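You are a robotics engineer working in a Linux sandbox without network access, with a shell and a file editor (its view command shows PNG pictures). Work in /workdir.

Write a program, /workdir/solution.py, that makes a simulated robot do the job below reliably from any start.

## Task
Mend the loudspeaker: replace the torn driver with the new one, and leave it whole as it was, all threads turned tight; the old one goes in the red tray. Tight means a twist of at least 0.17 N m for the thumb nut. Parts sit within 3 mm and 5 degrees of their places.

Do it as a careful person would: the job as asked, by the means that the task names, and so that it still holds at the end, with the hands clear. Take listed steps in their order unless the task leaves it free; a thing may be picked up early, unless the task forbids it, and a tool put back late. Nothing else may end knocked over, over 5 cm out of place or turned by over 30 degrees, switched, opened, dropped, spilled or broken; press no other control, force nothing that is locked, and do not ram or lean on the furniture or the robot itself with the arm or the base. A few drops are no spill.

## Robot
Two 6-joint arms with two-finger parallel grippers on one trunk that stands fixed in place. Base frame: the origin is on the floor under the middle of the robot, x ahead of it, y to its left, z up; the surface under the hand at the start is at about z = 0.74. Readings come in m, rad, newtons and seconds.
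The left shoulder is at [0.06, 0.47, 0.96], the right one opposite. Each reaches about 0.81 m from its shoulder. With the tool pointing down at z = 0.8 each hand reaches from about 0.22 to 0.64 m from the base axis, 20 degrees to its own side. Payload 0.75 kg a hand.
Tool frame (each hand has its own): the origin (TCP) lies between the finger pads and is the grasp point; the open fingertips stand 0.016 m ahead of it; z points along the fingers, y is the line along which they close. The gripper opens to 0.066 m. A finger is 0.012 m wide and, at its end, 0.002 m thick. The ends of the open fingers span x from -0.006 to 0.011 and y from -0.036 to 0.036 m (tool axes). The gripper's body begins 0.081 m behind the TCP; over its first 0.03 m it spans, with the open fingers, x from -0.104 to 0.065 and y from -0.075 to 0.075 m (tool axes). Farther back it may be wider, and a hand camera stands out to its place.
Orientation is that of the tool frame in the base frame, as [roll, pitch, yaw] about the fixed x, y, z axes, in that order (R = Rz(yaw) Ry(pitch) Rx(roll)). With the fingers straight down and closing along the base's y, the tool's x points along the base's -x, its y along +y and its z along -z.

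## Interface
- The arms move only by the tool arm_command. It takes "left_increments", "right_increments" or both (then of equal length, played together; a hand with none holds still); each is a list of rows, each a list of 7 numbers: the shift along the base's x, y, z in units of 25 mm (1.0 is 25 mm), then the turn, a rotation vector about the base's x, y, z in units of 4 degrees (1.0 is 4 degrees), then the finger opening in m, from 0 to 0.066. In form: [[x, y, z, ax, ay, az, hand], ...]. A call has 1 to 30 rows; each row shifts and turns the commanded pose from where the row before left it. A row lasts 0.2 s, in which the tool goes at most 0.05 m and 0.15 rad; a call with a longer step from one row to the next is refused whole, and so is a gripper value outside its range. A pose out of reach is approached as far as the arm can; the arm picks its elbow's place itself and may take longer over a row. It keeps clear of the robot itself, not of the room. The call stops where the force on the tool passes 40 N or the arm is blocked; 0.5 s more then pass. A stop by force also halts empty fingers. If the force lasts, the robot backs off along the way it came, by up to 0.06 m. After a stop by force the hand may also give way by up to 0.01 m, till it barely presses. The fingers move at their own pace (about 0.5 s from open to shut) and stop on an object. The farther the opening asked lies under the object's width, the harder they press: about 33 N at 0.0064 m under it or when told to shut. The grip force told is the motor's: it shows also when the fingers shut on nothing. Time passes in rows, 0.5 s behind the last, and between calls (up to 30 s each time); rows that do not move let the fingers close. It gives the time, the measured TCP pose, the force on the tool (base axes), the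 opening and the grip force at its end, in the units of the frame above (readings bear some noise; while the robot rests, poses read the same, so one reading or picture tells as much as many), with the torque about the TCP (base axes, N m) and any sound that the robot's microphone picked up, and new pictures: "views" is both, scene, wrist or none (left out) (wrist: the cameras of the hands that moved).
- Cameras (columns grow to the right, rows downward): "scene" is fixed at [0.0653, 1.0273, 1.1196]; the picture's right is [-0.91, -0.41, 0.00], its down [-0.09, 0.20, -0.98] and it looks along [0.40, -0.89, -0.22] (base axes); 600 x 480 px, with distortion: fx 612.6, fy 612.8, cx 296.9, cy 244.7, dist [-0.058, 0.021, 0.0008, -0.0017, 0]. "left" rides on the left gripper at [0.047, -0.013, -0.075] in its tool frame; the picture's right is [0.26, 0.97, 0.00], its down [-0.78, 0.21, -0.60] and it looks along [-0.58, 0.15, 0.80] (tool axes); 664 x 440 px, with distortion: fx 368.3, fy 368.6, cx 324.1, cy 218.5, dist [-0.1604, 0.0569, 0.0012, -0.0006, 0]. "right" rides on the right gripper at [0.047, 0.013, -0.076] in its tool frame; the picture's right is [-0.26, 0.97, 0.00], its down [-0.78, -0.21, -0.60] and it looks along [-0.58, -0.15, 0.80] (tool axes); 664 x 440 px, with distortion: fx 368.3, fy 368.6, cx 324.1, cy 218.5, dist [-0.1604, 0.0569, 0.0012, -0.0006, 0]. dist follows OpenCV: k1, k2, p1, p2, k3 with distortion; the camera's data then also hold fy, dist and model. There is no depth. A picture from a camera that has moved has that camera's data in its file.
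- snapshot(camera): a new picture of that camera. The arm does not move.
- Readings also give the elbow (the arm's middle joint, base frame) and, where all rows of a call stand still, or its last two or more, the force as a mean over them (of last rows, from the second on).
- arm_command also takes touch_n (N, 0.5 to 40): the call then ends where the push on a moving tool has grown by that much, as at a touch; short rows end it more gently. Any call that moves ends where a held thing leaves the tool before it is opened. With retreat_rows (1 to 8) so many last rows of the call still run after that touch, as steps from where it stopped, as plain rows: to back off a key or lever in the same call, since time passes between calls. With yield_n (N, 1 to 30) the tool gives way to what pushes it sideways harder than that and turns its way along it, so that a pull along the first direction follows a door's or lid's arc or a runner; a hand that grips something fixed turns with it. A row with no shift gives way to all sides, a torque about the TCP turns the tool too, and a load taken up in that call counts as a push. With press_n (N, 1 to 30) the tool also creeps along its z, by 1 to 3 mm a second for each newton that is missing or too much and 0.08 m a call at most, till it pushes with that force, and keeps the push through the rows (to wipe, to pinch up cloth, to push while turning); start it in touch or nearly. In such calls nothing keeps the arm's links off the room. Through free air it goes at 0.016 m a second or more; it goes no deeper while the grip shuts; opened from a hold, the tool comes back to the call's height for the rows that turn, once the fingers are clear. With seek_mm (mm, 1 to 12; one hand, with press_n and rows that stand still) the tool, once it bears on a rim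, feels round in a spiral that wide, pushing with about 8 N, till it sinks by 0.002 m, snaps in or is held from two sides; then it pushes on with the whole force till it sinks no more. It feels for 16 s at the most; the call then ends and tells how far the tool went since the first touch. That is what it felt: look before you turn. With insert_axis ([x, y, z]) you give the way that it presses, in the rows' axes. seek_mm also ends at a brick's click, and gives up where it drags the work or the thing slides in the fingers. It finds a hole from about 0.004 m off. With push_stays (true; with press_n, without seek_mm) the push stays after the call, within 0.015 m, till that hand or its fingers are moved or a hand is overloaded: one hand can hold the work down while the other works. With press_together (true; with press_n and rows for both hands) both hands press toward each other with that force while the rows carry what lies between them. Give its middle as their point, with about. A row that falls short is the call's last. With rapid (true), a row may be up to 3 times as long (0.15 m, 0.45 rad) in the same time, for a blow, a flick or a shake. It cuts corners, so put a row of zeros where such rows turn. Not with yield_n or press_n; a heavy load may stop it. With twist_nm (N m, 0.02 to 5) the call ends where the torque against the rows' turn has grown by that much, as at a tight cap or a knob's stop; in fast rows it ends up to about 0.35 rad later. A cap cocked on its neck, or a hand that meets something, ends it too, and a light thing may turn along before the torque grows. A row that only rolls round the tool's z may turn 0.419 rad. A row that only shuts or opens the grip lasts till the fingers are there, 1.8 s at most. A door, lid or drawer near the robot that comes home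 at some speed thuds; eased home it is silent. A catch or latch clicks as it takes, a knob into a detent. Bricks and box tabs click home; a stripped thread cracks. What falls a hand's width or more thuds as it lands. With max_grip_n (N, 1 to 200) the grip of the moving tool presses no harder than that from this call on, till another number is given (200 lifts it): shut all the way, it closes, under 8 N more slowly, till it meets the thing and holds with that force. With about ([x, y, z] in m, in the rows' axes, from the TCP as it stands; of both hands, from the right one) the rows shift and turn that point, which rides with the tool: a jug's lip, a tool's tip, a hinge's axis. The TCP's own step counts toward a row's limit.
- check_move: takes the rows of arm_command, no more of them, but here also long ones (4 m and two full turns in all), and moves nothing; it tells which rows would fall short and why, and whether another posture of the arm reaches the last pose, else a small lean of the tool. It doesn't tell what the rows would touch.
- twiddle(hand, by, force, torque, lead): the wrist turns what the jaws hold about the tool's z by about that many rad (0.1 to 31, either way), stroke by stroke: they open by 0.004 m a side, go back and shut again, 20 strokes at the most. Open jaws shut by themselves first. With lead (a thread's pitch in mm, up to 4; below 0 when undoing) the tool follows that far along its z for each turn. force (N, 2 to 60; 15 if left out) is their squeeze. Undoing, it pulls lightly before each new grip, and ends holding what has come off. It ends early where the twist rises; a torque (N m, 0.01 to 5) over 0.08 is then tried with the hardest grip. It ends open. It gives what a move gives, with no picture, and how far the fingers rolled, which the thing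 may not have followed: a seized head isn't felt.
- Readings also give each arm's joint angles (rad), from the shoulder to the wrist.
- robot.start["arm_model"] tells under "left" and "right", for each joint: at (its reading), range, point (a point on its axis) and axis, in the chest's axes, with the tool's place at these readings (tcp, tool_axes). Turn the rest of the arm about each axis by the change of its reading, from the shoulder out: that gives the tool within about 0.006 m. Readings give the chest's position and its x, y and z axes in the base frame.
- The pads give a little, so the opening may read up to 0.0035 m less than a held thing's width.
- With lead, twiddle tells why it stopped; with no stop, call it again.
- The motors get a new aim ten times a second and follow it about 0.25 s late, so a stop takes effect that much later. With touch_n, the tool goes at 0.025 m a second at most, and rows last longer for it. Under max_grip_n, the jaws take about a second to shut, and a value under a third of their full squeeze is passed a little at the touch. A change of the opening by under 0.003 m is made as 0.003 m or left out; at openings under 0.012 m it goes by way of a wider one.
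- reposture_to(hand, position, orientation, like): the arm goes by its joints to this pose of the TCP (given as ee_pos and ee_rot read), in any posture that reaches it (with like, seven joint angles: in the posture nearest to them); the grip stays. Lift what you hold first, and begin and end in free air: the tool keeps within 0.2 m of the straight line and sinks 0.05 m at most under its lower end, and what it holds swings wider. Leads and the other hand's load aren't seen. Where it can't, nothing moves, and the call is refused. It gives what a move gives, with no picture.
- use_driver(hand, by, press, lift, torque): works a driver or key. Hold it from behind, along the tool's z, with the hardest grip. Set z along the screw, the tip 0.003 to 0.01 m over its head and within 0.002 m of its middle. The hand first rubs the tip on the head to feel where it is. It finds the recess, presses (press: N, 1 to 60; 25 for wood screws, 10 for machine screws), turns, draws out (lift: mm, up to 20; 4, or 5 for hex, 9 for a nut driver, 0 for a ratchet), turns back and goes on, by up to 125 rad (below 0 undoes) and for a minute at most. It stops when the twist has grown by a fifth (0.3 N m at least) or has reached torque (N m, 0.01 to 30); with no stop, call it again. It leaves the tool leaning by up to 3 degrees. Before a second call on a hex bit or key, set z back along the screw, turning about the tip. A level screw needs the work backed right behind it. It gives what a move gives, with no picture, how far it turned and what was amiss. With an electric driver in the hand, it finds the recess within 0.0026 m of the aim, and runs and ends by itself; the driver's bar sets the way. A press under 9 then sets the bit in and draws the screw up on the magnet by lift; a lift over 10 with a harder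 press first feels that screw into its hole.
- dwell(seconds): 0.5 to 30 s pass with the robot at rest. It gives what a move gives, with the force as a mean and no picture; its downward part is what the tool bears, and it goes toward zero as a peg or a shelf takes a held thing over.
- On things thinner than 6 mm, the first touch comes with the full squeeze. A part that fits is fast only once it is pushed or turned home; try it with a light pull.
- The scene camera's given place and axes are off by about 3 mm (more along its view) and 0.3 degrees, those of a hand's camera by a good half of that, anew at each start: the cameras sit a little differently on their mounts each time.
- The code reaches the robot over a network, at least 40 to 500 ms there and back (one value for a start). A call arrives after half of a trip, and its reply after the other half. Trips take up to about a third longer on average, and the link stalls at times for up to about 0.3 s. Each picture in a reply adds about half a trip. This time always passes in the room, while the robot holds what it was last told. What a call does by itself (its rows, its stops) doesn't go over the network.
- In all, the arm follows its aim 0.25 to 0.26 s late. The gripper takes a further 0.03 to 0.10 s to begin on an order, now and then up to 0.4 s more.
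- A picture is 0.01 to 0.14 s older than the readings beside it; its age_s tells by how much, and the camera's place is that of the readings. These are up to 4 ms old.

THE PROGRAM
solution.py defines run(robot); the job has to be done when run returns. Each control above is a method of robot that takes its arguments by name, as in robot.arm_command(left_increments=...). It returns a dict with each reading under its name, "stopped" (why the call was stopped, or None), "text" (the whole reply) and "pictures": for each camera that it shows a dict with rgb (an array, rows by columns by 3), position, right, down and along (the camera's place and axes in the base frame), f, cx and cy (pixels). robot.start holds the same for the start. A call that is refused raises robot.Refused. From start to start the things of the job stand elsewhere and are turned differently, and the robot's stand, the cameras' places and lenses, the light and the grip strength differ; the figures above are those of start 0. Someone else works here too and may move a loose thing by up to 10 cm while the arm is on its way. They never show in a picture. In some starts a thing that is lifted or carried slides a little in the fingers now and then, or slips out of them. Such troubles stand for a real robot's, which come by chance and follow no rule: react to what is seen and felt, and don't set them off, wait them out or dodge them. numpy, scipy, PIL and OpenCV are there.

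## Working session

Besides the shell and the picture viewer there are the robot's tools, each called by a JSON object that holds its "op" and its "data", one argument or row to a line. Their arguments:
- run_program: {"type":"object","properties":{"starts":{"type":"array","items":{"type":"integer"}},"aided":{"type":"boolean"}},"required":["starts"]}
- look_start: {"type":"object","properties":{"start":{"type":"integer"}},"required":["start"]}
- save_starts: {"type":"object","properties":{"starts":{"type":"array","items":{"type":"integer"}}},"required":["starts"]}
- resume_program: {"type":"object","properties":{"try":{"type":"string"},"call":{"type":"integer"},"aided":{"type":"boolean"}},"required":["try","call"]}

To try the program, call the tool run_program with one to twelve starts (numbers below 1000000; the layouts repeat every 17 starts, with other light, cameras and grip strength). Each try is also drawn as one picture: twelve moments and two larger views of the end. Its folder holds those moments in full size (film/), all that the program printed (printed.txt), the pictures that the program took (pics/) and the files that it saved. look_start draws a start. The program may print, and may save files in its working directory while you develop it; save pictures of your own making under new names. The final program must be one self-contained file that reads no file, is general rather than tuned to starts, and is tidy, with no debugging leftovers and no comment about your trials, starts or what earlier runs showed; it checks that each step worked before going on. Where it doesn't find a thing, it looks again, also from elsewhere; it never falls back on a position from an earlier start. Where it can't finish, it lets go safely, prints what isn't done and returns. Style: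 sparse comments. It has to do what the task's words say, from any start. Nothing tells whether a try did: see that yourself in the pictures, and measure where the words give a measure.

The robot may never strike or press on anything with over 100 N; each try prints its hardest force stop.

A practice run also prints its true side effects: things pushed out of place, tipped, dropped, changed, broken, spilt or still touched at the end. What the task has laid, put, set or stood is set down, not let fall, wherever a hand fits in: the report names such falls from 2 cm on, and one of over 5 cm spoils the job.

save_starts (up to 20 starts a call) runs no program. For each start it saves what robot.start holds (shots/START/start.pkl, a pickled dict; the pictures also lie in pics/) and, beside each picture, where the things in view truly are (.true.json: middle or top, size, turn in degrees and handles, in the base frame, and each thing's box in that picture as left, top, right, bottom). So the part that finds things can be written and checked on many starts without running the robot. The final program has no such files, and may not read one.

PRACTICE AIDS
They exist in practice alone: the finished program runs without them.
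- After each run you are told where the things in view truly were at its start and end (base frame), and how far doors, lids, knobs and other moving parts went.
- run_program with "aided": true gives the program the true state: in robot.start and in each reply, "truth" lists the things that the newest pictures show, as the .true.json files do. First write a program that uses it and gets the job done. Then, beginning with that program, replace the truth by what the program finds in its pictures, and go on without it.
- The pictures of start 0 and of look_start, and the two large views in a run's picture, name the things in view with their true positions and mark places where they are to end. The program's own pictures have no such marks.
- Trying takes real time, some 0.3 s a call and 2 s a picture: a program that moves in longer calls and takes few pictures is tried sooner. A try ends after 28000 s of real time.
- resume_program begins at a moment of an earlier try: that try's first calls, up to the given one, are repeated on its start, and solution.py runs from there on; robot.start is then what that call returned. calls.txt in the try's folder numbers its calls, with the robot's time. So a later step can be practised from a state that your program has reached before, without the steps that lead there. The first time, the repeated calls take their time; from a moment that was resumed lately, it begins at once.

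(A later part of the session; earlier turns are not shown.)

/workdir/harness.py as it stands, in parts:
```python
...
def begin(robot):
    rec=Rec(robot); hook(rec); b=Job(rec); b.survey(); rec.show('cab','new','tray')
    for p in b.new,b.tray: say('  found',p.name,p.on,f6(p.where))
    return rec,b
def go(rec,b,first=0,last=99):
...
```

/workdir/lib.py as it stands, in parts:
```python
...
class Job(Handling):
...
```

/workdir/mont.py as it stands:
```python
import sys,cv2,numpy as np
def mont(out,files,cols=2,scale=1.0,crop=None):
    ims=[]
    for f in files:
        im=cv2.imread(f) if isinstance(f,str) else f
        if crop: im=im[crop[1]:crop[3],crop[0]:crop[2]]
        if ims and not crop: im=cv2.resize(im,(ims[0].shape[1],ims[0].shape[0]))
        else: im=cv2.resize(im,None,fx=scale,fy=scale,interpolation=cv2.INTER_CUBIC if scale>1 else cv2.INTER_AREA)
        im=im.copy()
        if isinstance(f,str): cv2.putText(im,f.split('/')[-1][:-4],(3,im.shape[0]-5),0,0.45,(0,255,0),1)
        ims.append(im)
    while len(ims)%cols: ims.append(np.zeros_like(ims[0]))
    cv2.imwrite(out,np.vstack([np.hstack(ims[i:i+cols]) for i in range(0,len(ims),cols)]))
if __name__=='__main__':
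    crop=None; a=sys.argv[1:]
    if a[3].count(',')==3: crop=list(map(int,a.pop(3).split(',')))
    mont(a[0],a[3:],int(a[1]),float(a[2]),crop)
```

View /workdir/runs/056_start83/film.png

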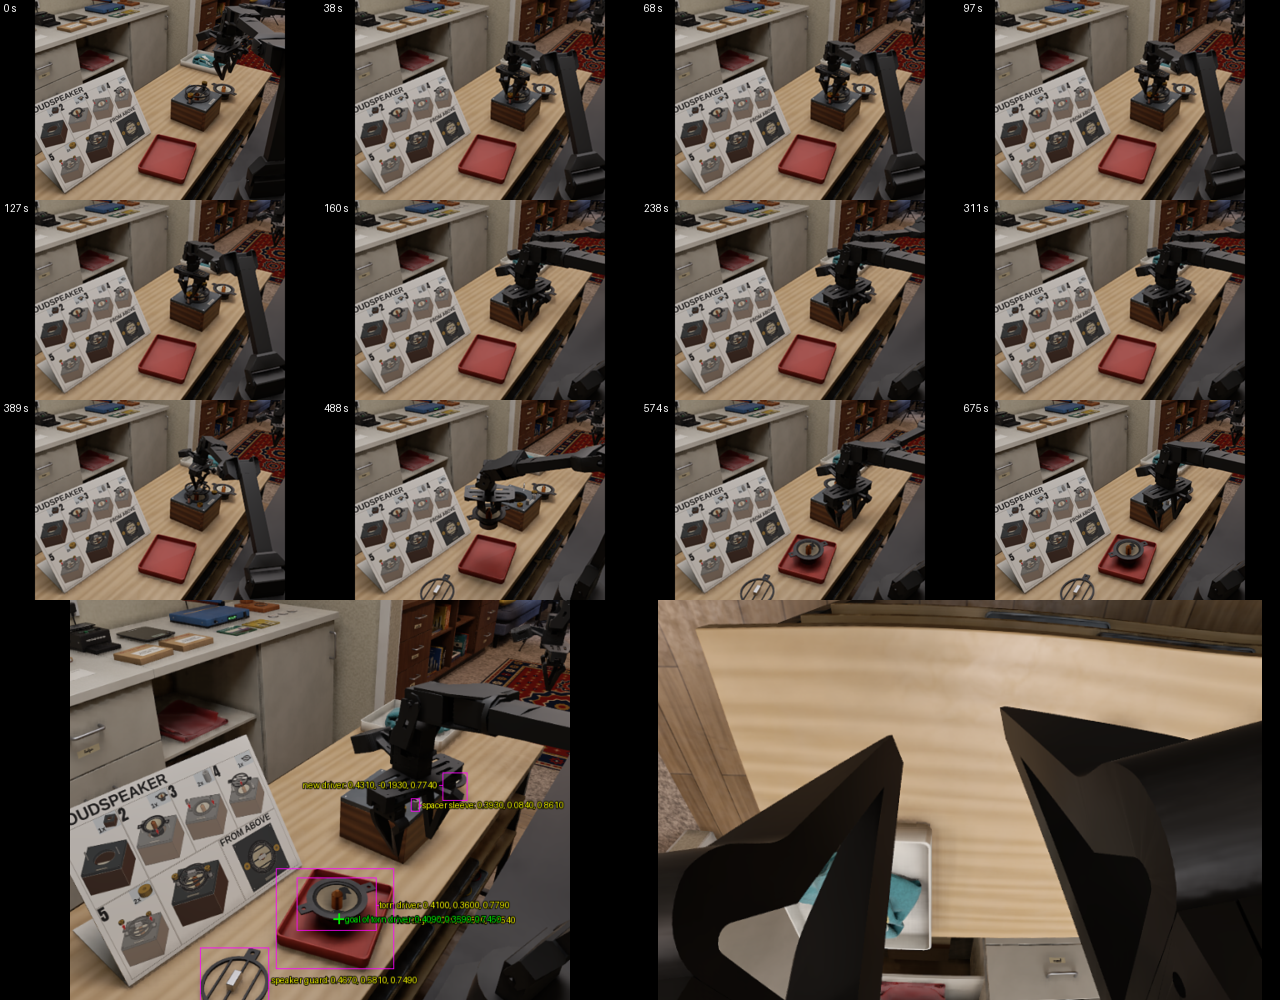

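```bash
cd /workdir; P=runs/056_start83/pics; python3 mont.py v/m.png 3 0.72 $P/{284,289,300,309,316,334,338,352,355,374,388,408}_right.png
```

```text
(no output)
```

View /workdir/v/m.png

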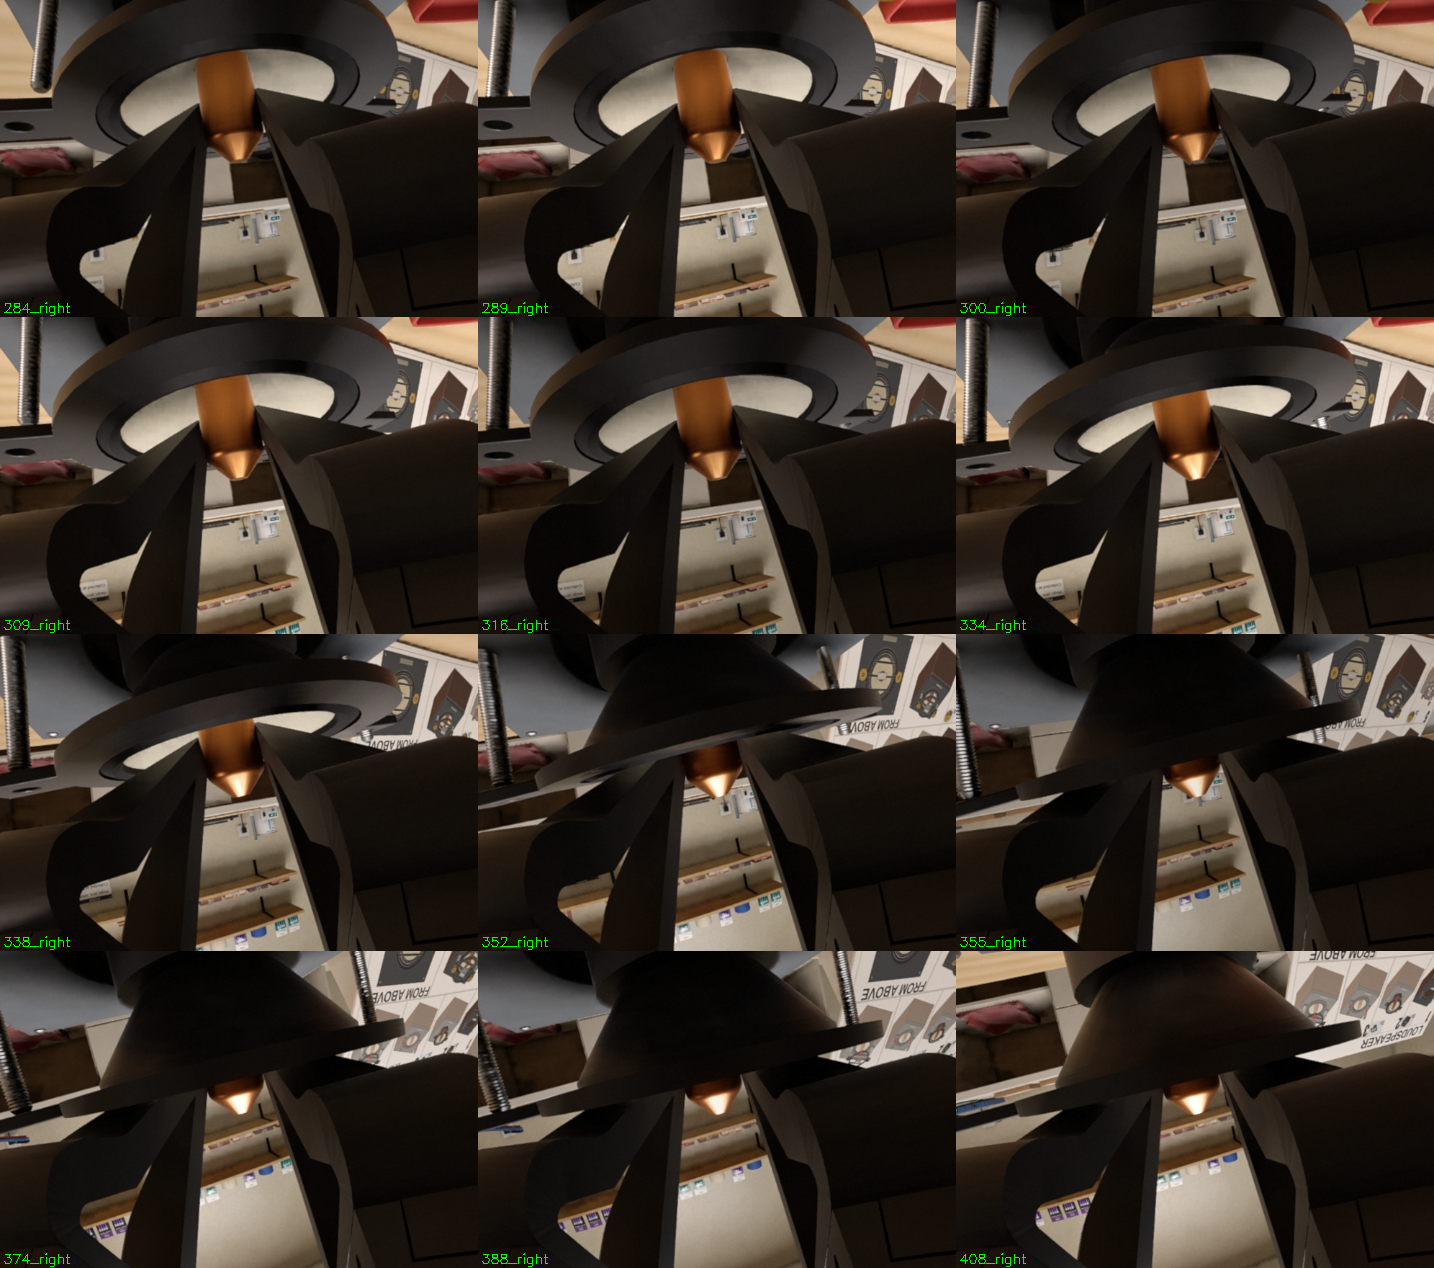

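```bash
cd /workdir; for d in runs/043_* runs/044_* runs/053_*; do s=${d##*start}; awk -v s=$s '/===== .* put_on new/{on=1} /CHECKPOINT/{on=0} on&&/--- grasp/{g[$5]=$7" lean "$9" rel "$11" load "$19} on&&/look #/{n++; h=$3} on&&/held new/{k++; l=$0; sub(/.*held new driver \[/,"",l); split(l,a," "); p=p" "a[2]} END{print s%17, s, h, "looks",n, "cost",g[h=="r"?"right":"left"], "pitch", p}' $d/log.txt; done | sort -n | cut -c1-200
```

```text
0 51  looks  cost  pitch 
0 68 r looks 7 cost 51 lean 42 rel 20 load 0.56 pitch  40.32 40.32 40.40 40.34
1 35 r looks 7 cost 52 lean 42 rel 10 load 0.67 pitch  41.09 41.07 41.07 41.16
1 52 l looks 18 cost  pitch 
1 69 r looks 12 cost 53 lean 42 rel 10 load 0.67 pitch  40.91 40.85 40.79 40.79
2 53 r looks 2 cost 56 lean 16 rel 40 load 0.74 pitch 
2 70 r looks 7 cost 53 lean 18 rel 40 load 0.73 pitch  16.01 15.96 15.96 15.90
3 54  looks  cost  pitch 
4 55 r looks 7 cost 20 lean 12 rel 40 load 0.63 pitch  10.75 10.74 10.76 10.75
5 39 r looks 7 cost 23 lean 16 rel 20 load 0.62 pitch  15.16 15.14 15.13 15.12
5 56  looks  cost  pitch 
6 40 r looks 8 cost 55 lean 22 rel 40 load 0.70 pitch  20.45 20.46 20.48 25.89 26.08
6 57  looks  cost  pitch 
7 41 r looks 11 cost 42 lean 32 rel 30 load 0.73 pitch  31.28 31.31 31.16 30.84
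7 58 r looks 2 cost 46 lean 36 rel 30 load 0.74 pitch 
8 42 r looks 7 cost 39 lean 20 rel 30 load 0.82 pitch  18.16 18.36 18.16 17.39
8 59 r looks 15 cost 42 lean 22 rel 40 load 0.81 pitch  19.78 19.89 19.93 14.21 10.74
9 26 r looks 14 cost 74 lean 42 rel 30 load 0.73 pitch  40.32 40.30 40.15 40.05 39.82 39.64 30.47 28.77 28.04 28.11 24.39
9 43 r looks 7 cost 67 lean 42 rel 30 load 0.74 pitch  40.90 40.97 40.94 41.01
9 60 r looks 7 cost 62 lean 40 rel 30 load 0.74 pitch  38.66 38.68 38.69 38.73
10 27 r looks 8 cost 83 lean 44 rel 30 load 0.59 pitch  42.17 42.13 42.13 42.08 42.00
10 44 r looks 8 cost 74 lean 42 rel 20 load 0.61 pitch  40.42 40.43 40.40 40.32 40.29
10 61 r looks 7 cost 80 lean 44 rel 30 load 0.59 pitch  41.57 41.59 41.54 41.52
11 45 r looks 7 cost 23 lean 16 rel 30 load 0.69 pitch  14.38 14.41 14.42 14.53
11 62 r looks 7 cost 26 lean 18 rel 30 load 0.69 pitch  16.32 16.38 16.35 16.23
12 46 r looks 7 cost 50 lean 20 rel 40 load 0.66 pitch  18.54 18.50 18.38 18.32
12 63 r looks 7 cost 55 lean 20 rel 40 load 0.67 pitch  17.76 17.53 17.65 17.27
13 30  looks  cost  pitch 
13 47 r looks 8 cost 41 lean 34 rel 30 load 0.64 pitch  32.78 32.79 32.84 32.78 32.72
13 64 r looks 7 cost 41 lean 34 rel 30 load 0.64 pitch  31.70 31.72 31.71 31.74
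14 48 r looks 8 cost 46 lean 38 rel 30 load 0.66 pitch  35.86 35.82 35.77 35.79 35.76
14 65 r looks 11 cost 45 lean 38 rel 20 load 0.68 pitch  35.72 35.71 35.82 35.82
15 49 r looks 2 cost 94 lean 44 rel 30 load 0.86 pitch 
15 66 r looks 7 cost 95 lean 42 rel 30 load 0.84 pitch  40.30 40.42 40.46 40.44
16 50  looks  cost  pitch 
16 67 r looks 7 cost 115 lean 46 rel 40 load 0.89 pitch  44.09 44.09 44.69 44.69
```

```bash
cd /workdir; cp -r src src_056; cat > solution.py <<'E'
import sys; sys.path.insert(0,'/workdir')
from harness import *
def run(robot):
    lib.Job.stand_clear=lambda s: None
    lib.ATTEMPTS=2
    go(*begin(robot),0,9)
E
awk '/===== .* put_on new/{on=1} /CHECKPOINT/{on=0} on' runs/043_start26/log.txt | grep -av "miss \[" | sed 's/ T\[.*\] w/ w/' | cut -c1-200 | sed -n 12,110p
```

```text
  #282 t546 arm_ r n5 d[  8.6   0.7 -23.2] r1  -> [ 417.4 -311.9  808.4] F[-2.1 -0.3  1.1] w31.6 g0
  #283 t547 arm_ r n1 d[-1.6 -0.1 -4.1] r1  -> [ 416.6 -312.1  804.9] F[-1.6  0.8  1.5] w31.6 g0
  #284 t548 arm_ r n1 d[-1.6 -0.1 -3.9] r1  -> [ 415.7 -312.4  800.6] F[-2.1  0.1  1.3] w31.6 g0
    sink True [-2.3  0.8 -1.1]
  #285 t548 arm_ r n1 d[-3.9  3.1 -1.4] r2  -> [ 412.9 -311.2  798.6] F[-1.7  0.5  1.6] w31.6 g0
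      corr [-0.  -0.9  0.2 -1.8  1.6 -1.1] > [ 0.5 -1.1 -1.   0.4 -0.7  0.9] cmd [ 14.  -0.   0. -18.  -0.   0.] got [  8.   3.  -1. -15.  -0.  -3.] lag [ -0.  -5. -11.   1.   5.  -1.]
  #286 t550 arm_ r n3 d[ 1.1 -0.4  2.3] r1  -> [ 413.4 -311.2  798.6] F[-1.5 -1.4  3. ] w20.4 g33
  #287 t553 arm_ r n11 d[  2.   -1.7 178.3] r2  -> [ 414.6 -312.9  964.8] F[ 0.4  0.7 -6.4] w20.4 g33
  look #288 r 2.6s cab 0.37/21 jump [-0.00 -0.00  0.00 |  -0.00  -0.00   0.00] nd:0.53/847 
      held new driver [11.79 40.32 29.43 |   3.54   2.87  11.35] in cab [-0.76  0.60 64.28 | -64.66 -318.24 105.78]
  #289 t554 repo r n1 d[0 0 0] r0  -> [ 416.2 -312.8  967. ] F[-0.9 -0.2 -6.1] w20.4 g33
  #290 t561 arm_ r n30 d[ 10.9 206.8  30.7] r49  -> [ 427.1 -110.  1000.2] F[-3.1 -2.4 -4.5] w20.4 g33
  #291 t565 arm_ r n18 d[  5.4 121.  -25.3] r30  -> [433.5   9.9 971. ] F[-1.6 -3.8 -4.1] w20.4 g33
  #292 t567 arm_ r n4 d[ 38.4  -0.4 -46.3] r1  -> [472.    6.7 923.3] F[-2.3 -3.2 -4. ] w20.4 g33
  look #293 r 3.0s cab 0.46/162 jump [ 0.44  0.14  0.35 |  -2.27   2.22  -1.69] nd:0.51/845 
      held new driver [11.76 40.30 29.49 |   3.52   2.87  11.53] in cab [-0.99 -0.16 -0.72 |   4.09  -6.48  58.28]
  #294 t569 arm_ r n1 d[-4.8  6.2  0.6] r2  -> [467.5  13.5 924. ] F[-2.8 -2.1 -2.9] w20.4 g33
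      corr [ 0.8 -0.6  0.5  2.2  7.3  0.2] > [-0.4  0.  -0.1 -0.3 -0.9 -0.4] cmd [  7.  -0.   0.  20. -15.   0.] got [  7.   2.  -4.  21. -12.  -7.] lag [  3. -11. -26.  -5.  -8.   3.]
    sink from [  0.4  -0.8 -15.4]
  #295 t570 arm_ r n1 d[-0.1 -0.1 -4. ] r0  -> [467.8  14.9 922. ] F[-1.1 -1.  -3.2] w20.4 g33
  #296 t570 arm_ r n1 d[ 0.7 -2.  -3.9] r1  -> [467.7  13.3 918.2] F[-1.2 -2.  -2.9] w20.4 g33
      corr [-0.6  0.3 -0.1 -1.1 -1.5 -4. ] > [-0.1 -0.4 -0.1  0.4 -0.6  0. ] cmd [  0.   6.   0. -11.   9.   0.] got [ 0.  5.  0. -3.  8. -5.] lag [  2.  -9. -26.  -8.   2.  -2.]
  #297 t571 arm_ r n1 d[-0.1 -0.1 -3.3] r0  -> [467.2  12.6 913.6] F[-2.  -3.5 -3.8] w20.4 g33
    sink True [ 1.   0.2 -4.5]
  look #298 r 2.5s cab 0.53/174 jump [ 0.23 -0.04  0.25 |   0.66   0.39  -0.25] nd:0.51/847 
      held new driver [11.73 40.15 29.46 |   3.44   2.87  11.51] in cab [-0.94  0.60 -0.36 |  -1.60  -0.41  48.37]
  #299 t573 arm_ r n1 d[ 1.6  0.7 -0.4] r1  -> [468.1  13.6 913.3] F[-3.  -3.2 -3.7] w20.4 g33
      corr [ 0.2 -1.1  0.1  1.7 -0.9 -0.9] > [ 0.4 -0.7 -0.1  0.2 -0.8 -0.5] cmd [  0.   3.   0. -16.  -9.  17.] got [  0.   2.   0. -11.  -9.   7.] lag [  1. -10. -25. -14.  -5.   9.]
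  #300 t574 arm_ r n1 d[ 0.6 -0.3  0.4] r0  -> [470.   13.  914.2] F[-1.3 -2.2 -3.5] w20.4 g33
      corr [ 0.4 -0.7 -0.1  0.2 -0.8 -0.5] > [ 0.6 -0.3  0.4 -0.6  1.1 -1.2] cmd [ 0. -0.  0. -7. -0.  7.] got [ -0.   1.  -1. -17.  -0.  18.] lag [  2. -11. -24.  -4.  -4.  -3.]
  #301 t574 arm_ r n1 d[-1.7  0.8 -1. ] r1  -> [468.4  13.7 913.6] F[-2.5 -2.8 -4. ] w20.4 g33
      corr [ 0.6 -0.3  0.4 -0.6  1.1 -1.2] > [ 0.4 -0.6  0.3 -0.1 -0.7 -0.5] cmd [  0.  -0.   0.  19.  -0. -13.] got [ 2.  1. -1.  6.  4. -3.] lag [ -0. -12. -22.   9.  -9. -12.]
    sink from [ 0.3 -0.8 -4.5]
  #302 t575 arm_ r n1 d[-0.1 -0.2 -4.1] r0  -> [467.6  13.8 911. ] F[-1.5 -2.9 -3. ] w20.4 g33
  #303 t576 arm_ r n1 d[ 1.5 -1.  -3.4] r1  -> [469.4  13.8 909.3] F[-0.9 -1.5 -3.1] w20.4 g33
      corr [ 0.3 -0.8  0.2 -0.1 -1.4 -4. ] > [ 0.5 -0.5  0.5 -1.3  0.1 -2.1] cmd [  0.   7.   0. -19.  -0.  16.] got [  0.   5.  -1. -20.  -5.  20.] lag [ -1.  -7. -23.   6.  -3. -14.]
  #304 t577 arm_ r n1 d[ 0.  -1.  -3.8] r1  -> [469.6  13.8 908.9] F[-1.7 -1.1  3.6] w20.4 g33
      corr [ 0.5 -0.5  0.5 -1.4  0.  -4. ] > [ 0.4 -0.5  0.2 -1.6  0.1 -3.6] cmd [ -5.   4.   0.  24.  -0. -26.] got [ -2.  -0.   1.  11.  -4. -15.] lag [ -3.  -3. -24.  19.   1. -25.]
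  #305 t578 arm_ r n1 d[-1.  -1.  -3.5] r1  -> [469.8  13.7 908.8] F[-1.2 -3.1  2.2] w20.4 g33
      corr [ 0.4 -0.5  0.2 -1.6  0.1 -3.6] > [-0.1 -0.6  0.1 -1.8  0.1 -3.5] cmd [ 0.  4.  0.  8.  7. -8.] got [ -3.   0.  -2.  18.   0. -14.] lag [  0.   1. -21.   9.   8. -19.]
  #306 t579 arm_ r n1 d[-1.  -0.9 -3.2] r1  -> [469.9  13.6 908.9] F[ 0.  -0.6  1.7] w20.4 g32
      corr [-0.1 -0.6  0.1 -1.8  0.1 -3.5] > [-0.3 -0.9 -0.  -1.7  0.1 -3.5] cmd [ 0.  4.  0.  8.  6. -8.] got [ -2.   1.  -6.  16.   7. -16.] lag [  2.   3. -15.   0.   7. -11.]
    sink False [-1.1 -1.   0.5]
  look #307 r 2.5s cab 0.52/163 jump [ 0.24  0.01  0.74 |  -0.58   0.42  -0.46] nd:0.51/841 
      held new driver [11.50 40.05 29.58 |   3.48   2.89  11.54] in cab [-0.45  0.81 -1.03 |   1.62   0.71  43.41]
  #308 t581 arm_ r n4 d[-1.7 -1.4 43.1] r3  -> [467.1   9.5 918.2] F[ 3.5  4.  -5.8] w20.4 g33
  #309 t583 arm_ r n4 d[  2.9   6.1 -14.8] r1  -> [468.7  14.1 923. ] F[-3.7 -4.5 -4.4] w20.4 g33
  look #310 r 2.4s cab 0.46/167 jump [ 0.08 -0.18  0.05 |  -0.19  -0.09  -0.44] nd:0.51/838 
      held new driver [11.25 39.82 29.54 |   3.46   2.90  11.60] in cab [ 0.05  0.29 -1.08 |   0.91   1.70  57.50]
    sink from [ -0.9  -1.7 -14. ]
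  #311 t585 arm_ r n1 d[-0.1 -0.1 -4. ] r0  -> [469.3  15.4 922.2] F[-1.9 -2.  -3.2] w20.4 g34
  #312 t586 arm_ r n1 d[-2.6 -5.  -9.6] r1  -> [467.   11.3 914.1] F[ 0.1 -1.  -3.1] w20.4 g33
      corr [-0.3  0.1 -0.  -2.8 -0.8 -4. ] > [ 0.1 -1.  -0.1  2.2  0.2  4.3] cmd [ 0. -0. 24. -8. -0.  0.] got [ 1.  2. 18. -9.  2.  3.] lag [ -0. -10. -16.   2.  -5. -12.]
    sink True [ 1.   1.4 -4.8]
  look #313 r 2.2s cab 0.53/175 jump [ 0.09 -0.02  0.00 |   0.31   0.36  -0.18] nd:0.51/838 
      held new driver [11.27 39.64 29.55 |   3.36   2.90  11.56] in cab [-0.90  0.39 -1.03 |  -1.26  -1.61  48.59]
  #314 t587 arm_ r n1 d[ 1.7  1.6 -0.6] r1  -> [467.5  12.7 913.4] F[ 0.5 -0.4 -2.2] w20.4 g33
      corr [ 0.3 -0.9 -0.   2.3  0.2 -1.1] > [-0.1 -0.2  0.3  0.8 -0.4 -0.4] cmd [  0.   4.   0. -16. -14.  29.] got [  0.   2.   4.  -9. -15.  19.] lag [ -0.  -7. -19.  -5.  -4.  -2.]
  #315 t588 arm_ r n1 d[0.6 0.3 0.7] r0  -> [468.3  12.8 914. ] F[ 0.  -1.  -2.6] w20.4 g33
      corr [-0.1 -0.2  0.3  0.8 -0.4 -0.4] > [ 0.3 -0.   0.2  0.2  0.3 -0.9] cmd [ 0. -0.  0. -6. -4.  0.] got [  1.   1.  -1. -10.  -1.   4.] lag [ -1.  -8. -19.  -2.  -7.  -6.]
    sink from [-0.3  0.1 -4.9]
  #316 t589 arm_ r n1 d[-0.1 -0.2 -4. ] r0  -> [468.5  12.4 911.1] F[ 0.8  0.4 -3. ] w20.4 g33
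  #317 t590 arm_ r n1 d[-0.1 -0.2 -4. ] r0  -> [468.1  12.3 908.6] F[-1.1 -2.5 -0.6] w20.4 g33
  #318 t591 arm_ r n1 d[-0.1 -0.2 -3.4] r0  -> [468.   12.6 908.5] F[-1.  -1.5  0.9] w20.4 g33
  #319 t592 arm_ r n1 d[-0.1 -0.2 -3.2] r0  -> [467.3  12.3 902.1] F[-2.6 -3.3 -0.7] w20.4 g33
    sink True [0.9 0.7 7.3]
  look #320 r 2.5s cab 0.56/163 jump [ 0.09 -0.04 -0.15 |  -0.12   0.09  -0.45] ln:0.68/16 nd:0.57/795 
      held new driver [ 6.57 30.47 30.20 |   2.61   3.05  12.08] in cab [ 6.06 -7.09 -0.82 |  -0.04  -0.16  36.71]
    sink from [0.  0.2 6.9]
  #321 t593 arm_ r n1 d[-0.1 -0.1 -2. ] r0  -> [467.4  12.4 901.4] F[-2.6 -2.   0.1] w20.4 g33
  #322 t594 arm_ r n1 d[-0.1 -0.1 -2. ] r0  -> [467.4  12.6 900.4] F[-1.8 -1.7  1.4] w20.4 g34
    sink True [-0.1 -0.2  8.7]
  look #323 r 3.0s cab 0.59/166 jump [ 0.06 -0.07  0.04 |   0.18   0.19  -0.21] ln:0.66/21 nd:0.58/792 
      held new driver [ 5.66 28.77 30.29 |   2.49   3.08  12.19] in cab [ 7.41 -8.32 -0.87 |   0.06   0.12  35.14]
  #324 t597 arm_ r n5 d[ 2.4 -0.8 25.2] r10  -> [467.6  11.5 917. ] F[-3.3 -4.1 -3.9] w20.4 g33
  #325 t598 arm_ r n4 d[2.6 0.7 6.1] r1  -> [470.4  12.7 922.1] F[-3.  -3.8 -4.8] w20.4 g33
  #326 t599 arm_ r n3 d[-0.   2.4 35.7] r4  -> [471.4  13.7 932.8] F[ 1.4  2.7 -6.1] w20.4 g33
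  look #327 r 2.1s cab 0.43/133 jump [-0.04  0.00 -0.25 |   0.33   1.17  -0.70] nd:0.57/823 
      held new driver [ 5.29 28.04 30.20 |   2.42   3.10  12.37] in cab [ 1.12 -0.71 -0.78 |   1.26   0.43  65.63]
  #328 t601 arm_ r n1 d[ -2.4  -1.3 -31. ] r3  -> [470.7  14.4 932.7] F[-0.1 -0.4 -2.8] w20.4 g33
      corr [-0.2  1.3  0.  -1.2  0.7 -7.1] > [-0.   1.4  0.2 -1.3 -0.3 -6.9] cmd [ 3. 46.  0. -0. 15.  0.] got [ 3.  0.  1. -7. -1. 10.] lag [  0.  -2. -29.  -2.   9.  -9.]
  #329 t602 arm_ r n1 d[-0.6 -1.2 -7.5] r1  -> [469.1  12.  919.4] F[-3.3 -3.9 -4.3] w20.4 g33
      corr [-0.   1.4  0.2 -1.3 -0.3 -6.9] > [ 0.3 -0.6 -0.1  2.1  0.   6.6] cmd [ 0. 11.  0. -0.  6. -7.] got [  0.  20.  -1.   2.  13. -12.] lag [  0. -11. -28.  -4.   2.  -4.]
  #330 t603 arm_ r n1 d[ 1.   2.1 36.6] r4  -> [469.9  13.4 932.3] F[ 2.7  3.7 -4.7] w20.4 g33
      corr [ 0.3 -0.6 -0.1  2.1  0.   6.6] > [ 0.2  1.   0.2 -0.  -0.3 -6.3] cmd [  0. -56.   0.  -0. -12.  11.] got [  1. -20.   2.  -4.  -7.   9.] lag [ -1. -46. -30.   0.  -2.  -2.]
    sink from [  0.2  -0.2 -21.3]
  #331 t604 arm_ r n3 d[  0.6  -0.3 -30. ] r3  -> [469.7  14.1 927.6] F[-2.7 -4.1 -4.1] w20.4 g33
  #332 t605 arm_ r n1 d[-0.1 -0.1 -4. ] r0  -> [469.4  14.4 922.9] F[-2.6 -3.2 -4.1] w20.4 g33
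  #333 t606 arm_ r n1 d[ 1.9 -1.5 -3.4] r1  -> [470.6  12.8 919.9] F[-2.9 -4.8 -4.5] w20.4 g33
      corr [-0.  -0.1  0.1  0.2 -1.4 -4. ] > [ 0.7 -0.6  0.1  0.8  0.7 -0.9] cmd [  0.   7.   0. -15.  -0.   0.] got [  0.   7.  -3. -11.   6.  -0.] lag [ -4.  -7. -30.   1.  -2.  -8.]
  #334 t606 arm_ r n1 d[-0.1 -0.1 -2.6] r0  -> [470.9  12.7 919.4] F[-1.7 -2.5 -3.2] w20.4 g34
  #335 t607 arm_ r n1 d[-0.1 -0.1 -2.1] r0  -> [471.1  12.4 914.8] F[-3.2 -5.8 -4.5] w20.4 g33
    sink True [-0.6  1.2 -3.4]
  look #336 r 2.5s cab 0.64/127 jump [ 0.12 -0.08 -0.03 |   0.67   0.22  -0.54] ln:0.66/23 nd:0.59/820 
      held new driver [ 5.34 28.11 30.26 |   2.41   3.10  12.31] in cab [-1.37  0.29 -1.07 |  -0.00  -1.33  47.51]
  #337 t609 arm_ r n1 d[-0.1  1.8  0.4] r1  -> [470.8  14.4 915.1] F[-1.1 -1.  -3.2] w20.4 g34
      corr [ 0.7 -1.2  0.3  1.3  0.9 -0. ] > [ 0.4 -0.9 -0.  -0.2 -0.7 -0.3] cmd [-0. -0.  0.  6. -8. -3.] got [ 0.  0. -0.  6. -8. -5.] lag [ -4. -10. -26.   0.  -3.  -8.]
  #338 t610 arm_ r n1 d[ 0.9 -0.6  0.3] r0  -> [471.4  13.8 914.8] F[-4.  -4.9 -4.5] w20.4 g33
      corr [ 0.4 -0.9 -0.  -0.2 -0.7 -0.3] > [ 0.7 -0.9 -0.1 -0.1  0.2  0. ] cmd [ 0. -0.  0. -7. -0.  0.] got [-0.  1. -0. -3.  1. -2.] lag [ -3. -11. -26.  -3.  -4.  -5.]
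```

{"op": "run_program", "data": {
  "starts": [83,89,100,117,101,118,94,95],
  "aided": true
}}

```text
start 83: the program ran to its end; ended at 588 s after 280 calls; force stops 0; side effects: none; picture: runs/057_start83/film.png
truly, at the start (base frame, m): new driver middle [0.425, -0.195, 0.774], turned -17.0 degrees; spacer sleeve middle [0.46, 0.117, 0.865], turned -90.0 degrees; spacer sleeve middle [0.46, -0.017, 0.865], turned -90.0 degrees; speaker guard middle [0.46, 0.05, 0.885], turned -90.0 degrees; thumb nut middle [0.46, 0.117, 0.888], turned -90.0 degrees; thumb nut middle [0.46, -0.017, 0.888], turned -90.0 degrees; torn driver middle [0.46, 0.05, 0.836], turned -90.0 degrees; red tray top [0.409, 0.359, 0.745], turned -76.0 degrees; loudspeaker cabinet middle [0.46, 0.05, 0.816], turned -90.0 degrees; red tray middle [0.409, 0.359, 0.754], turned -76.0 degrees
truly, at the end (base frame, m): new driver middle [0.466, 0.054, 0.836], turned -92.0 degrees; spacer sleeve middle [0.399, 0.087, 0.861], turned -110.0 degrees; speaker guard middle [0.472, 0.581, 0.749], turned -75.0 degrees; torn driver middle [0.411, 0.36, 0.779], turned -120.0 degrees; red tray top [0.41, 0.359, 0.745], turned -76.0 degrees; loudspeaker cabinet middle [0.467, 0.055, 0.816], turned -93.0 degrees; red tray middle [0.41, 0.359, 0.754], turned -76.0 degrees; fittings tray middle [0.425, -0.05, 0.578], turned -90.0 degrees; valve tray middle [0.425, 0.245, 0.579], turned -90.0 degrees
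DONE

start 89: the program ran to its end; ended at 560 s after 283 calls; force stops 0; side effects: none; picture: runs/057_start89/film.png
truly, at the start (base frame, m): new driver middle [0.392, -0.318, 0.774], turned 91.0 degrees; spacer sleeve middle [0.41, 0.017, 0.865], turned -90.0 degrees; spacer sleeve middle [0.41, -0.117, 0.865], turned -90.0 degrees; speaker guard middle [0.41, -0.05, 0.885], turned -90.0 degrees; thumb nut middle [0.41, 0.017, 0.888], turned -90.0 degrees; thumb nut middle [0.41, -0.117, 0.888], turned -90.0 degrees; torn driver middle [0.41, -0.05, 0.836], turned -90.0 degrees; red tray top [0.357, 0.248, 0.745], turned -91.0 degrees; loudspeaker cabinet middle [0.41, -0.05, 0.816], turned -90.0 degrees; red tray middle [0.357, 0.248, 0.754], turned -91.0 degrees
truly, at the end (base frame, m): new driver middle [0.411, -0.047, 0.836], turned 89.0 degrees; speaker guard middle [0.378, -0.532, 0.749], turned -104.0 degrees; thumb nut middle [0.36, 0.017, 0.857], turned -138.0 degrees; torn driver middle [0.359, 0.249, 0.779], turned -120.0 degrees; red tray top [0.357, 0.248, 0.745], turned -91.0 degrees; loudspeaker cabinet middle [0.412, -0.048, 0.816], turned -90.0 degrees; red tray middle [0.357, 0.248, 0.754], turned -91.0 degrees; fittings tray middle [0.375, -0.15, 0.578], turned -90.0 degrees; valve tray middle [0.375, 0.145, 0.579], turned -90.0 degrees; loudspeaker leaflet middle [0.671, 0.359, 0.873], turned -88.0 degrees
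Trying again, as the new driver is not where it should be
DONE

start 100: the program ran to its end; ended at 691 s after 341 calls; force stops 0; side effects: none; picture: runs/057_start100/film.png
truly, at the start (base frame, m): new driver middle [0.425, -0.195, 0.774], turned -17.0 degrees; spacer sleeve middle [0.46, 0.117, 0.865], turned -90.0 degrees; spacer sleeve middle [0.46, -0.017, 0.865], turned -90.0 degrees; speaker guard middle [0.46, 0.05, 0.885], turned -90.0 degrees; thumb nut middle [0.46, 0.117, 0.888], turned -90.0 degrees; thumb nut middle [0.46, -0.017, 0.888], turned -90.0 degrees; torn driver middle [0.46, 0.05, 0.836], turned -90.0 degrees; red tray top [0.409, 0.359, 0.745], turned -76.0 degrees; loudspeaker cabinet middle [0.46, 0.05, 0.816], turned -90.0 degrees; red tray middle [0.409, 0.359, 0.754], turned -76.0 degrees
truly, at the end (base frame, m): new driver middle [0.471, 0.049, 0.836], turned -81.0 degrees; speaker guard middle [0.477, 0.575, 0.749], turned -60.0 degrees; thumb nut middle [0.413, 0.095, 0.857], turned 179.0 degrees; torn driver middle [0.412, 0.359, 0.779], turned -121.0 degrees; red tray top [0.41, 0.358, 0.745], turned -76.0 degrees; loudspeaker cabinet middle [0.471, 0.05, 0.816], turned -82.0 degrees; red tray middle [0.41, 0.358, 0.754], turned -76.0 degrees; fittings tray middle [0.425, -0.05, 0.578], turned -90.0 degrees; valve tray middle [0.425, 0.245, 0.579], turned -90.0 degrees
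Trying again, as the right nut is not where it should be
DONE

start 117: the program ran to its end; ended at 595 s after 302 calls; force stops 0; side effects: none; picture: runs/057_start117/film.png
truly, at the start (base frame, m): new driver middle [0.425, -0.195, 0.774], turned -17.0 degrees; spacer sleeve middle [0.46, 0.117, 0.865], turned -90.0 degrees; spacer sleeve middle [0.46, -0.017, 0.865], turned -90.0 degrees; speaker guard middle [0.46, 0.05, 0.885], turned -90.0 degrees; thumb nut middle [0.46, 0.117, 0.888], turned -90.0 degrees; thumb nut middle [0.46, -0.017, 0.888], turned -90.0 degrees; torn driver middle [0.46, 0.05, 0.836], turned -90.0 degrees; red tray top [0.409, 0.359, 0.745], turned -76.0 degrees; loudspeaker cabinet middle [0.46, 0.05, 0.816], turned -90.0 degrees; red tray middle [0.409, 0.359, 0.754], turned -76.0 degrees
truly, at the end (base frame, m): new driver middle [0.464, 0.048, 0.836], turned -89.0 degrees; spacer sleeve middle [0.395, 0.02, 0.861], turned -74.0 degrees; speaker guard middle [0.467, 0.575, 0.749], turned -75.0 degrees; thumb nut middle [0.413, 0.109, 0.857], turned 107.0 degrees; thumb nut middle [0.413, -0.018, 0.857], turned -171.0 degrees; torn driver middle [0.412, 0.358, 0.779], turned -120.0 degrees; red tray top [0.409, 0.359, 0.745], turned -76.0 degrees; loudspeaker cabinet middle [0.464, 0.049, 0.816], turned -90.0 degrees; red tray middle [0.409, 0.359, 0.754], turned -76.0 degrees; fittings tray middle [0.425, -0.05, 0.578], turned -90.0 degrees; valve tray middle [0.425, 0.245, 0.579], turned -90.0 degrees
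DONE

start 101: the program ran to its end; ended at 772 s after 418 calls; force stops 0; side effects: mo driver is still touched; picture: runs/057_start101/film.png
truly, at the start (base frame, m): new driver middle [0.436, -0.113, 0.774], turned -38.0 degrees; spacer sleeve middle [0.46, 0.167, 0.865], turned -90.0 degrees; spacer sleeve middle [0.46, 0.033, 0.865], turned -90.0 degrees; speaker guard middle [0.46, 0.1, 0.885], turned -90.0 degrees; thumb nut middle [0.46, 0.167, 0.888], turned -90.0 degrees; thumb nut middle [0.46, 0.033, 0.888], turned -90.0 degrees; torn driver middle [0.46, 0.1, 0.836], turned -90.0 degrees; red tray top [0.422, 0.39, 0.745], turned -72.0 degrees; loudspeaker cabinet middle [0.46, 0.1, 0.816], turned -90.0 degrees; red tray middle [0.422, 0.39, 0.754], turned -72.0 degrees; teal t-shirt middle [0.69, -0.491, 0.767], its own corners (two of the hem, then the upper outer ends) [[0.713, -0.541, 0.748], [0.684, -0.487, 0.747], [0.752, -0.458, 0.746], [0.575, -0.534, 0.746]], the middle of its top edge [0.655, -0.445, 0.747], 22% lying open
truly, at the end (base frame, m): new driver middle [0.45, 0.058, 0.878], turned -95.0 degrees; spacer sleeve middle [0.535, 0.128, 0.861], turned -89.0 degrees; spacer sleeve middle [0.405, 0.324, 0.808], turned -139.0 degrees; speaker guard middle [0.463, 0.621, 0.749], turned -75.0 degrees; thumb nut middle [0.419, 0.142, 0.857], turned 89.0 degrees; thumb nut middle [0.395, 0.103, 0.857], turned -175.0 degrees; torn driver middle [0.422, 0.388, 0.779], turned -105.0 degrees; red tray top [0.422, 0.39, 0.745], turned -72.0 degrees; loudspeaker cabinet middle [0.461, 0.069, 0.816], turned -94.0 degrees; red tray middle [0.422, 0.39, 0.754], turned -72.0 degrees; fittings tray middle [0.425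, 0.0, 0.578], turned -90.0 degrees; valve tray middle [0.425, 0.295, 0.579], turned -90.0 degrees
truly, parts that move: beech bench leaf turns from 0 (shut) to 90 (open) degrees: -0 at the start, -0 to -0 on the way, -0 at the end
Trying again, as the left arm fell short: stopped in row 6 (left hand): the held thing left the tool; the commanded pose is now the measured one
Trying again, as the right sleeve has left the fingers
Trying again, as the torn driver is not where it should be
Trying again, as the new driver would not go over the studs
TROUBLE in 9 put_on new driver the right arm fell short: stopped in row 8 (right hand): the arm was blocked; the commanded pose is now the measured one

start 118: the program ran to its end; ended at 568 s after 270 calls; force stops 0; side effects: none; picture: runs/057_start118/film.png
truly, at the start (base frame, m): new driver middle [0.436, -0.113, 0.774], turned -38.0 degrees; spacer sleeve middle [0.46, 0.167, 0.865], turned -90.0 degrees; spacer sleeve middle [0.46, 0.033, 0.865], turned -90.0 degrees; speaker guard middle [0.46, 0.1, 0.885], turned -90.0 degrees; thumb nut middle [0.46, 0.167, 0.888], turned -90.0 degrees; thumb nut middle [0.46, 0.033, 0.888], turned -90.0 degrees; torn driver middle [0.46, 0.1, 0.836], turned -90.0 degrees; red tray top [0.422, 0.39, 0.745], turned -72.0 degrees; loudspeaker cabinet middle [0.46, 0.1, 0.816], turned -90.0 degrees; red tray middle [0.422, 0.39, 0.754], turned -72.0 degrees
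truly, at the end (base frame, m): new driver middle [0.462, 0.096, 0.836], turned -88.0 degrees; spacer sleeve middle [0.5, 0.167, 0.861], turned -73.0 degrees; spacer sleeve middle [0.531, 0.135, 0.861], turned -73.0 degrees; speaker guard middle [0.462, 0.62, 0.749], turned -75.0 degrees; thumb nut middle [0.411, 0.162, 0.857], turned 56.0 degrees; thumb nut middle [0.391, 0.122, 0.857], turned -167.0 degrees; torn driver middle [0.425, 0.391, 0.779], turned -59.0 degrees; red tray top [0.422, 0.39, 0.745], turned -72.0 degrees; loudspeaker cabinet middle [0.462, 0.096, 0.816], turned -89.0 degrees; red tray middle [0.422, 0.39, 0.754], turned -72.0 degrees; fittings tray middle [0.425, 0.0, 0.578], turned -90.0 degrees; valve tray middle [0.425, 0.295, 0.579], turned -90.0 degrees
truly, parts that move: beech bench leaf turns from 0 (shut) to 90 (open) degrees: -0 at the start, -0 to -0 on the way, -0 at the end
DONE

start 94: the program ran to its end; ended at 534 s after 251 calls; force stops 0; side effects: none; picture: runs/057_start94/film.png
truly, at the start (base frame, m): new driver middle [0.421, -0.3, 0.774], turned -26.0 degrees; spacer sleeve middle [0.46, 0.067, 0.865], turned -90.0 degrees; spacer sleeve middle [0.46, -0.067, 0.865], turned -90.0 degrees; speaker guard middle [0.46, 0.0, 0.885], turned -90.0 degrees; thumb nut middle [0.46, 0.067, 0.888], turned -90.0 degrees; thumb nut middle [0.46, -0.067, 0.888], turned -90.0 degrees; torn driver middle [0.46, 0.0, 0.836], turned -90.0 degrees; red tray top [0.448, 0.309, 0.745], turned -100.0 degrees; loudspeaker cabinet middle [0.46, 0.0, 0.816], turned -90.0 degrees; red tray middle [0.448, 0.309, 0.754], turned -100.0 degrees
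truly, at the end (base frame, m): new driver middle [0.461, 0.004, 0.836], turned -87.0 degrees; spacer sleeve middle [0.391, -0.028, 0.861], turned -88.0 degrees; speaker guard middle [0.429, -0.463, 0.749], turned -134.0 degrees; thumb nut middle [0.411, -0.066, 0.857], turned -79.0 degrees; torn driver middle [0.448, 0.309, 0.779], turned -45.0 degrees; red tray top [0.448, 0.309, 0.745], turned -100.0 degrees; loudspeaker cabinet middle [0.461, 0.004, 0.816], turned -87.0 degrees; red tray middle [0.448, 0.309, 0.754], turned -100.0 degrees; fittings tray middle [0.425, -0.1, 0.578], turned -90.0 degrees; valve tray middle [0.425, 0.195, 0.579], turned -90.0 degrees
DONE

start 95: the program ran to its end; ended at 536 s after 253 calls; force stops 0; side effects: none; picture: runs/057_start95/film.png
truly, at the start (base frame, m): new driver middle [0.356, -0.221, 0.774], turned 81.0 degrees; spacer sleeve middle [0.41, 0.117, 0.865], turned -90.0 degrees; spacer sleeve middle [0.41, -0.017, 0.865], turned -90.0 degrees; speaker guard middle [0.41, 0.05, 0.885], turned -90.0 degrees; thumb nut middle [0.41, 0.117, 0.888], turned -90.0 degrees; thumb nut middle [0.41, -0.017, 0.888], turned -90.0 degrees; torn driver middle [0.41, 0.05, 0.836], turned -90.0 degrees; red tray top [0.389, 0.35, 0.745], turned -70.0 degrees; loudspeaker cabinet middle [0.41, 0.05, 0.816], turned -90.0 degrees; red tray middle [0.389, 0.35, 0.754], turned -70.0 degrees
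truly, at the end (base frame, m): new driver middle [0.411, 0.05, 0.836], turned 89.0 degrees; spacer sleeve middle [0.34, 0.023, 0.861], turned -86.0 degrees; speaker guard middle [0.418, 0.574, 0.749], turned -76.0 degrees; thumb nut middle [0.361, 0.114, 0.857], turned 93.0 degrees; thumb nut middle [0.357, -0.016, 0.857], turned -180.0 degrees; torn driver middle [0.39, 0.35, 0.779], turned -61.0 degrees; red tray top [0.39, 0.35, 0.745], turned -70.0 degrees; loudspeaker cabinet middle [0.412, 0.05, 0.816], turned -91.0 degrees; red tray middle [0.39, 0.35, 0.754], turned -70.0 degrees; fittings tray middle [0.375, -0.05, 0.578], turned -90.0 degrees; valve tray middle [0.375, 0.245, 0.579], turned -90.0 degrees; loudspeaker leaflet middle [0.641, 0.491, 0.873], turned -88.0 degrees
DONE
```

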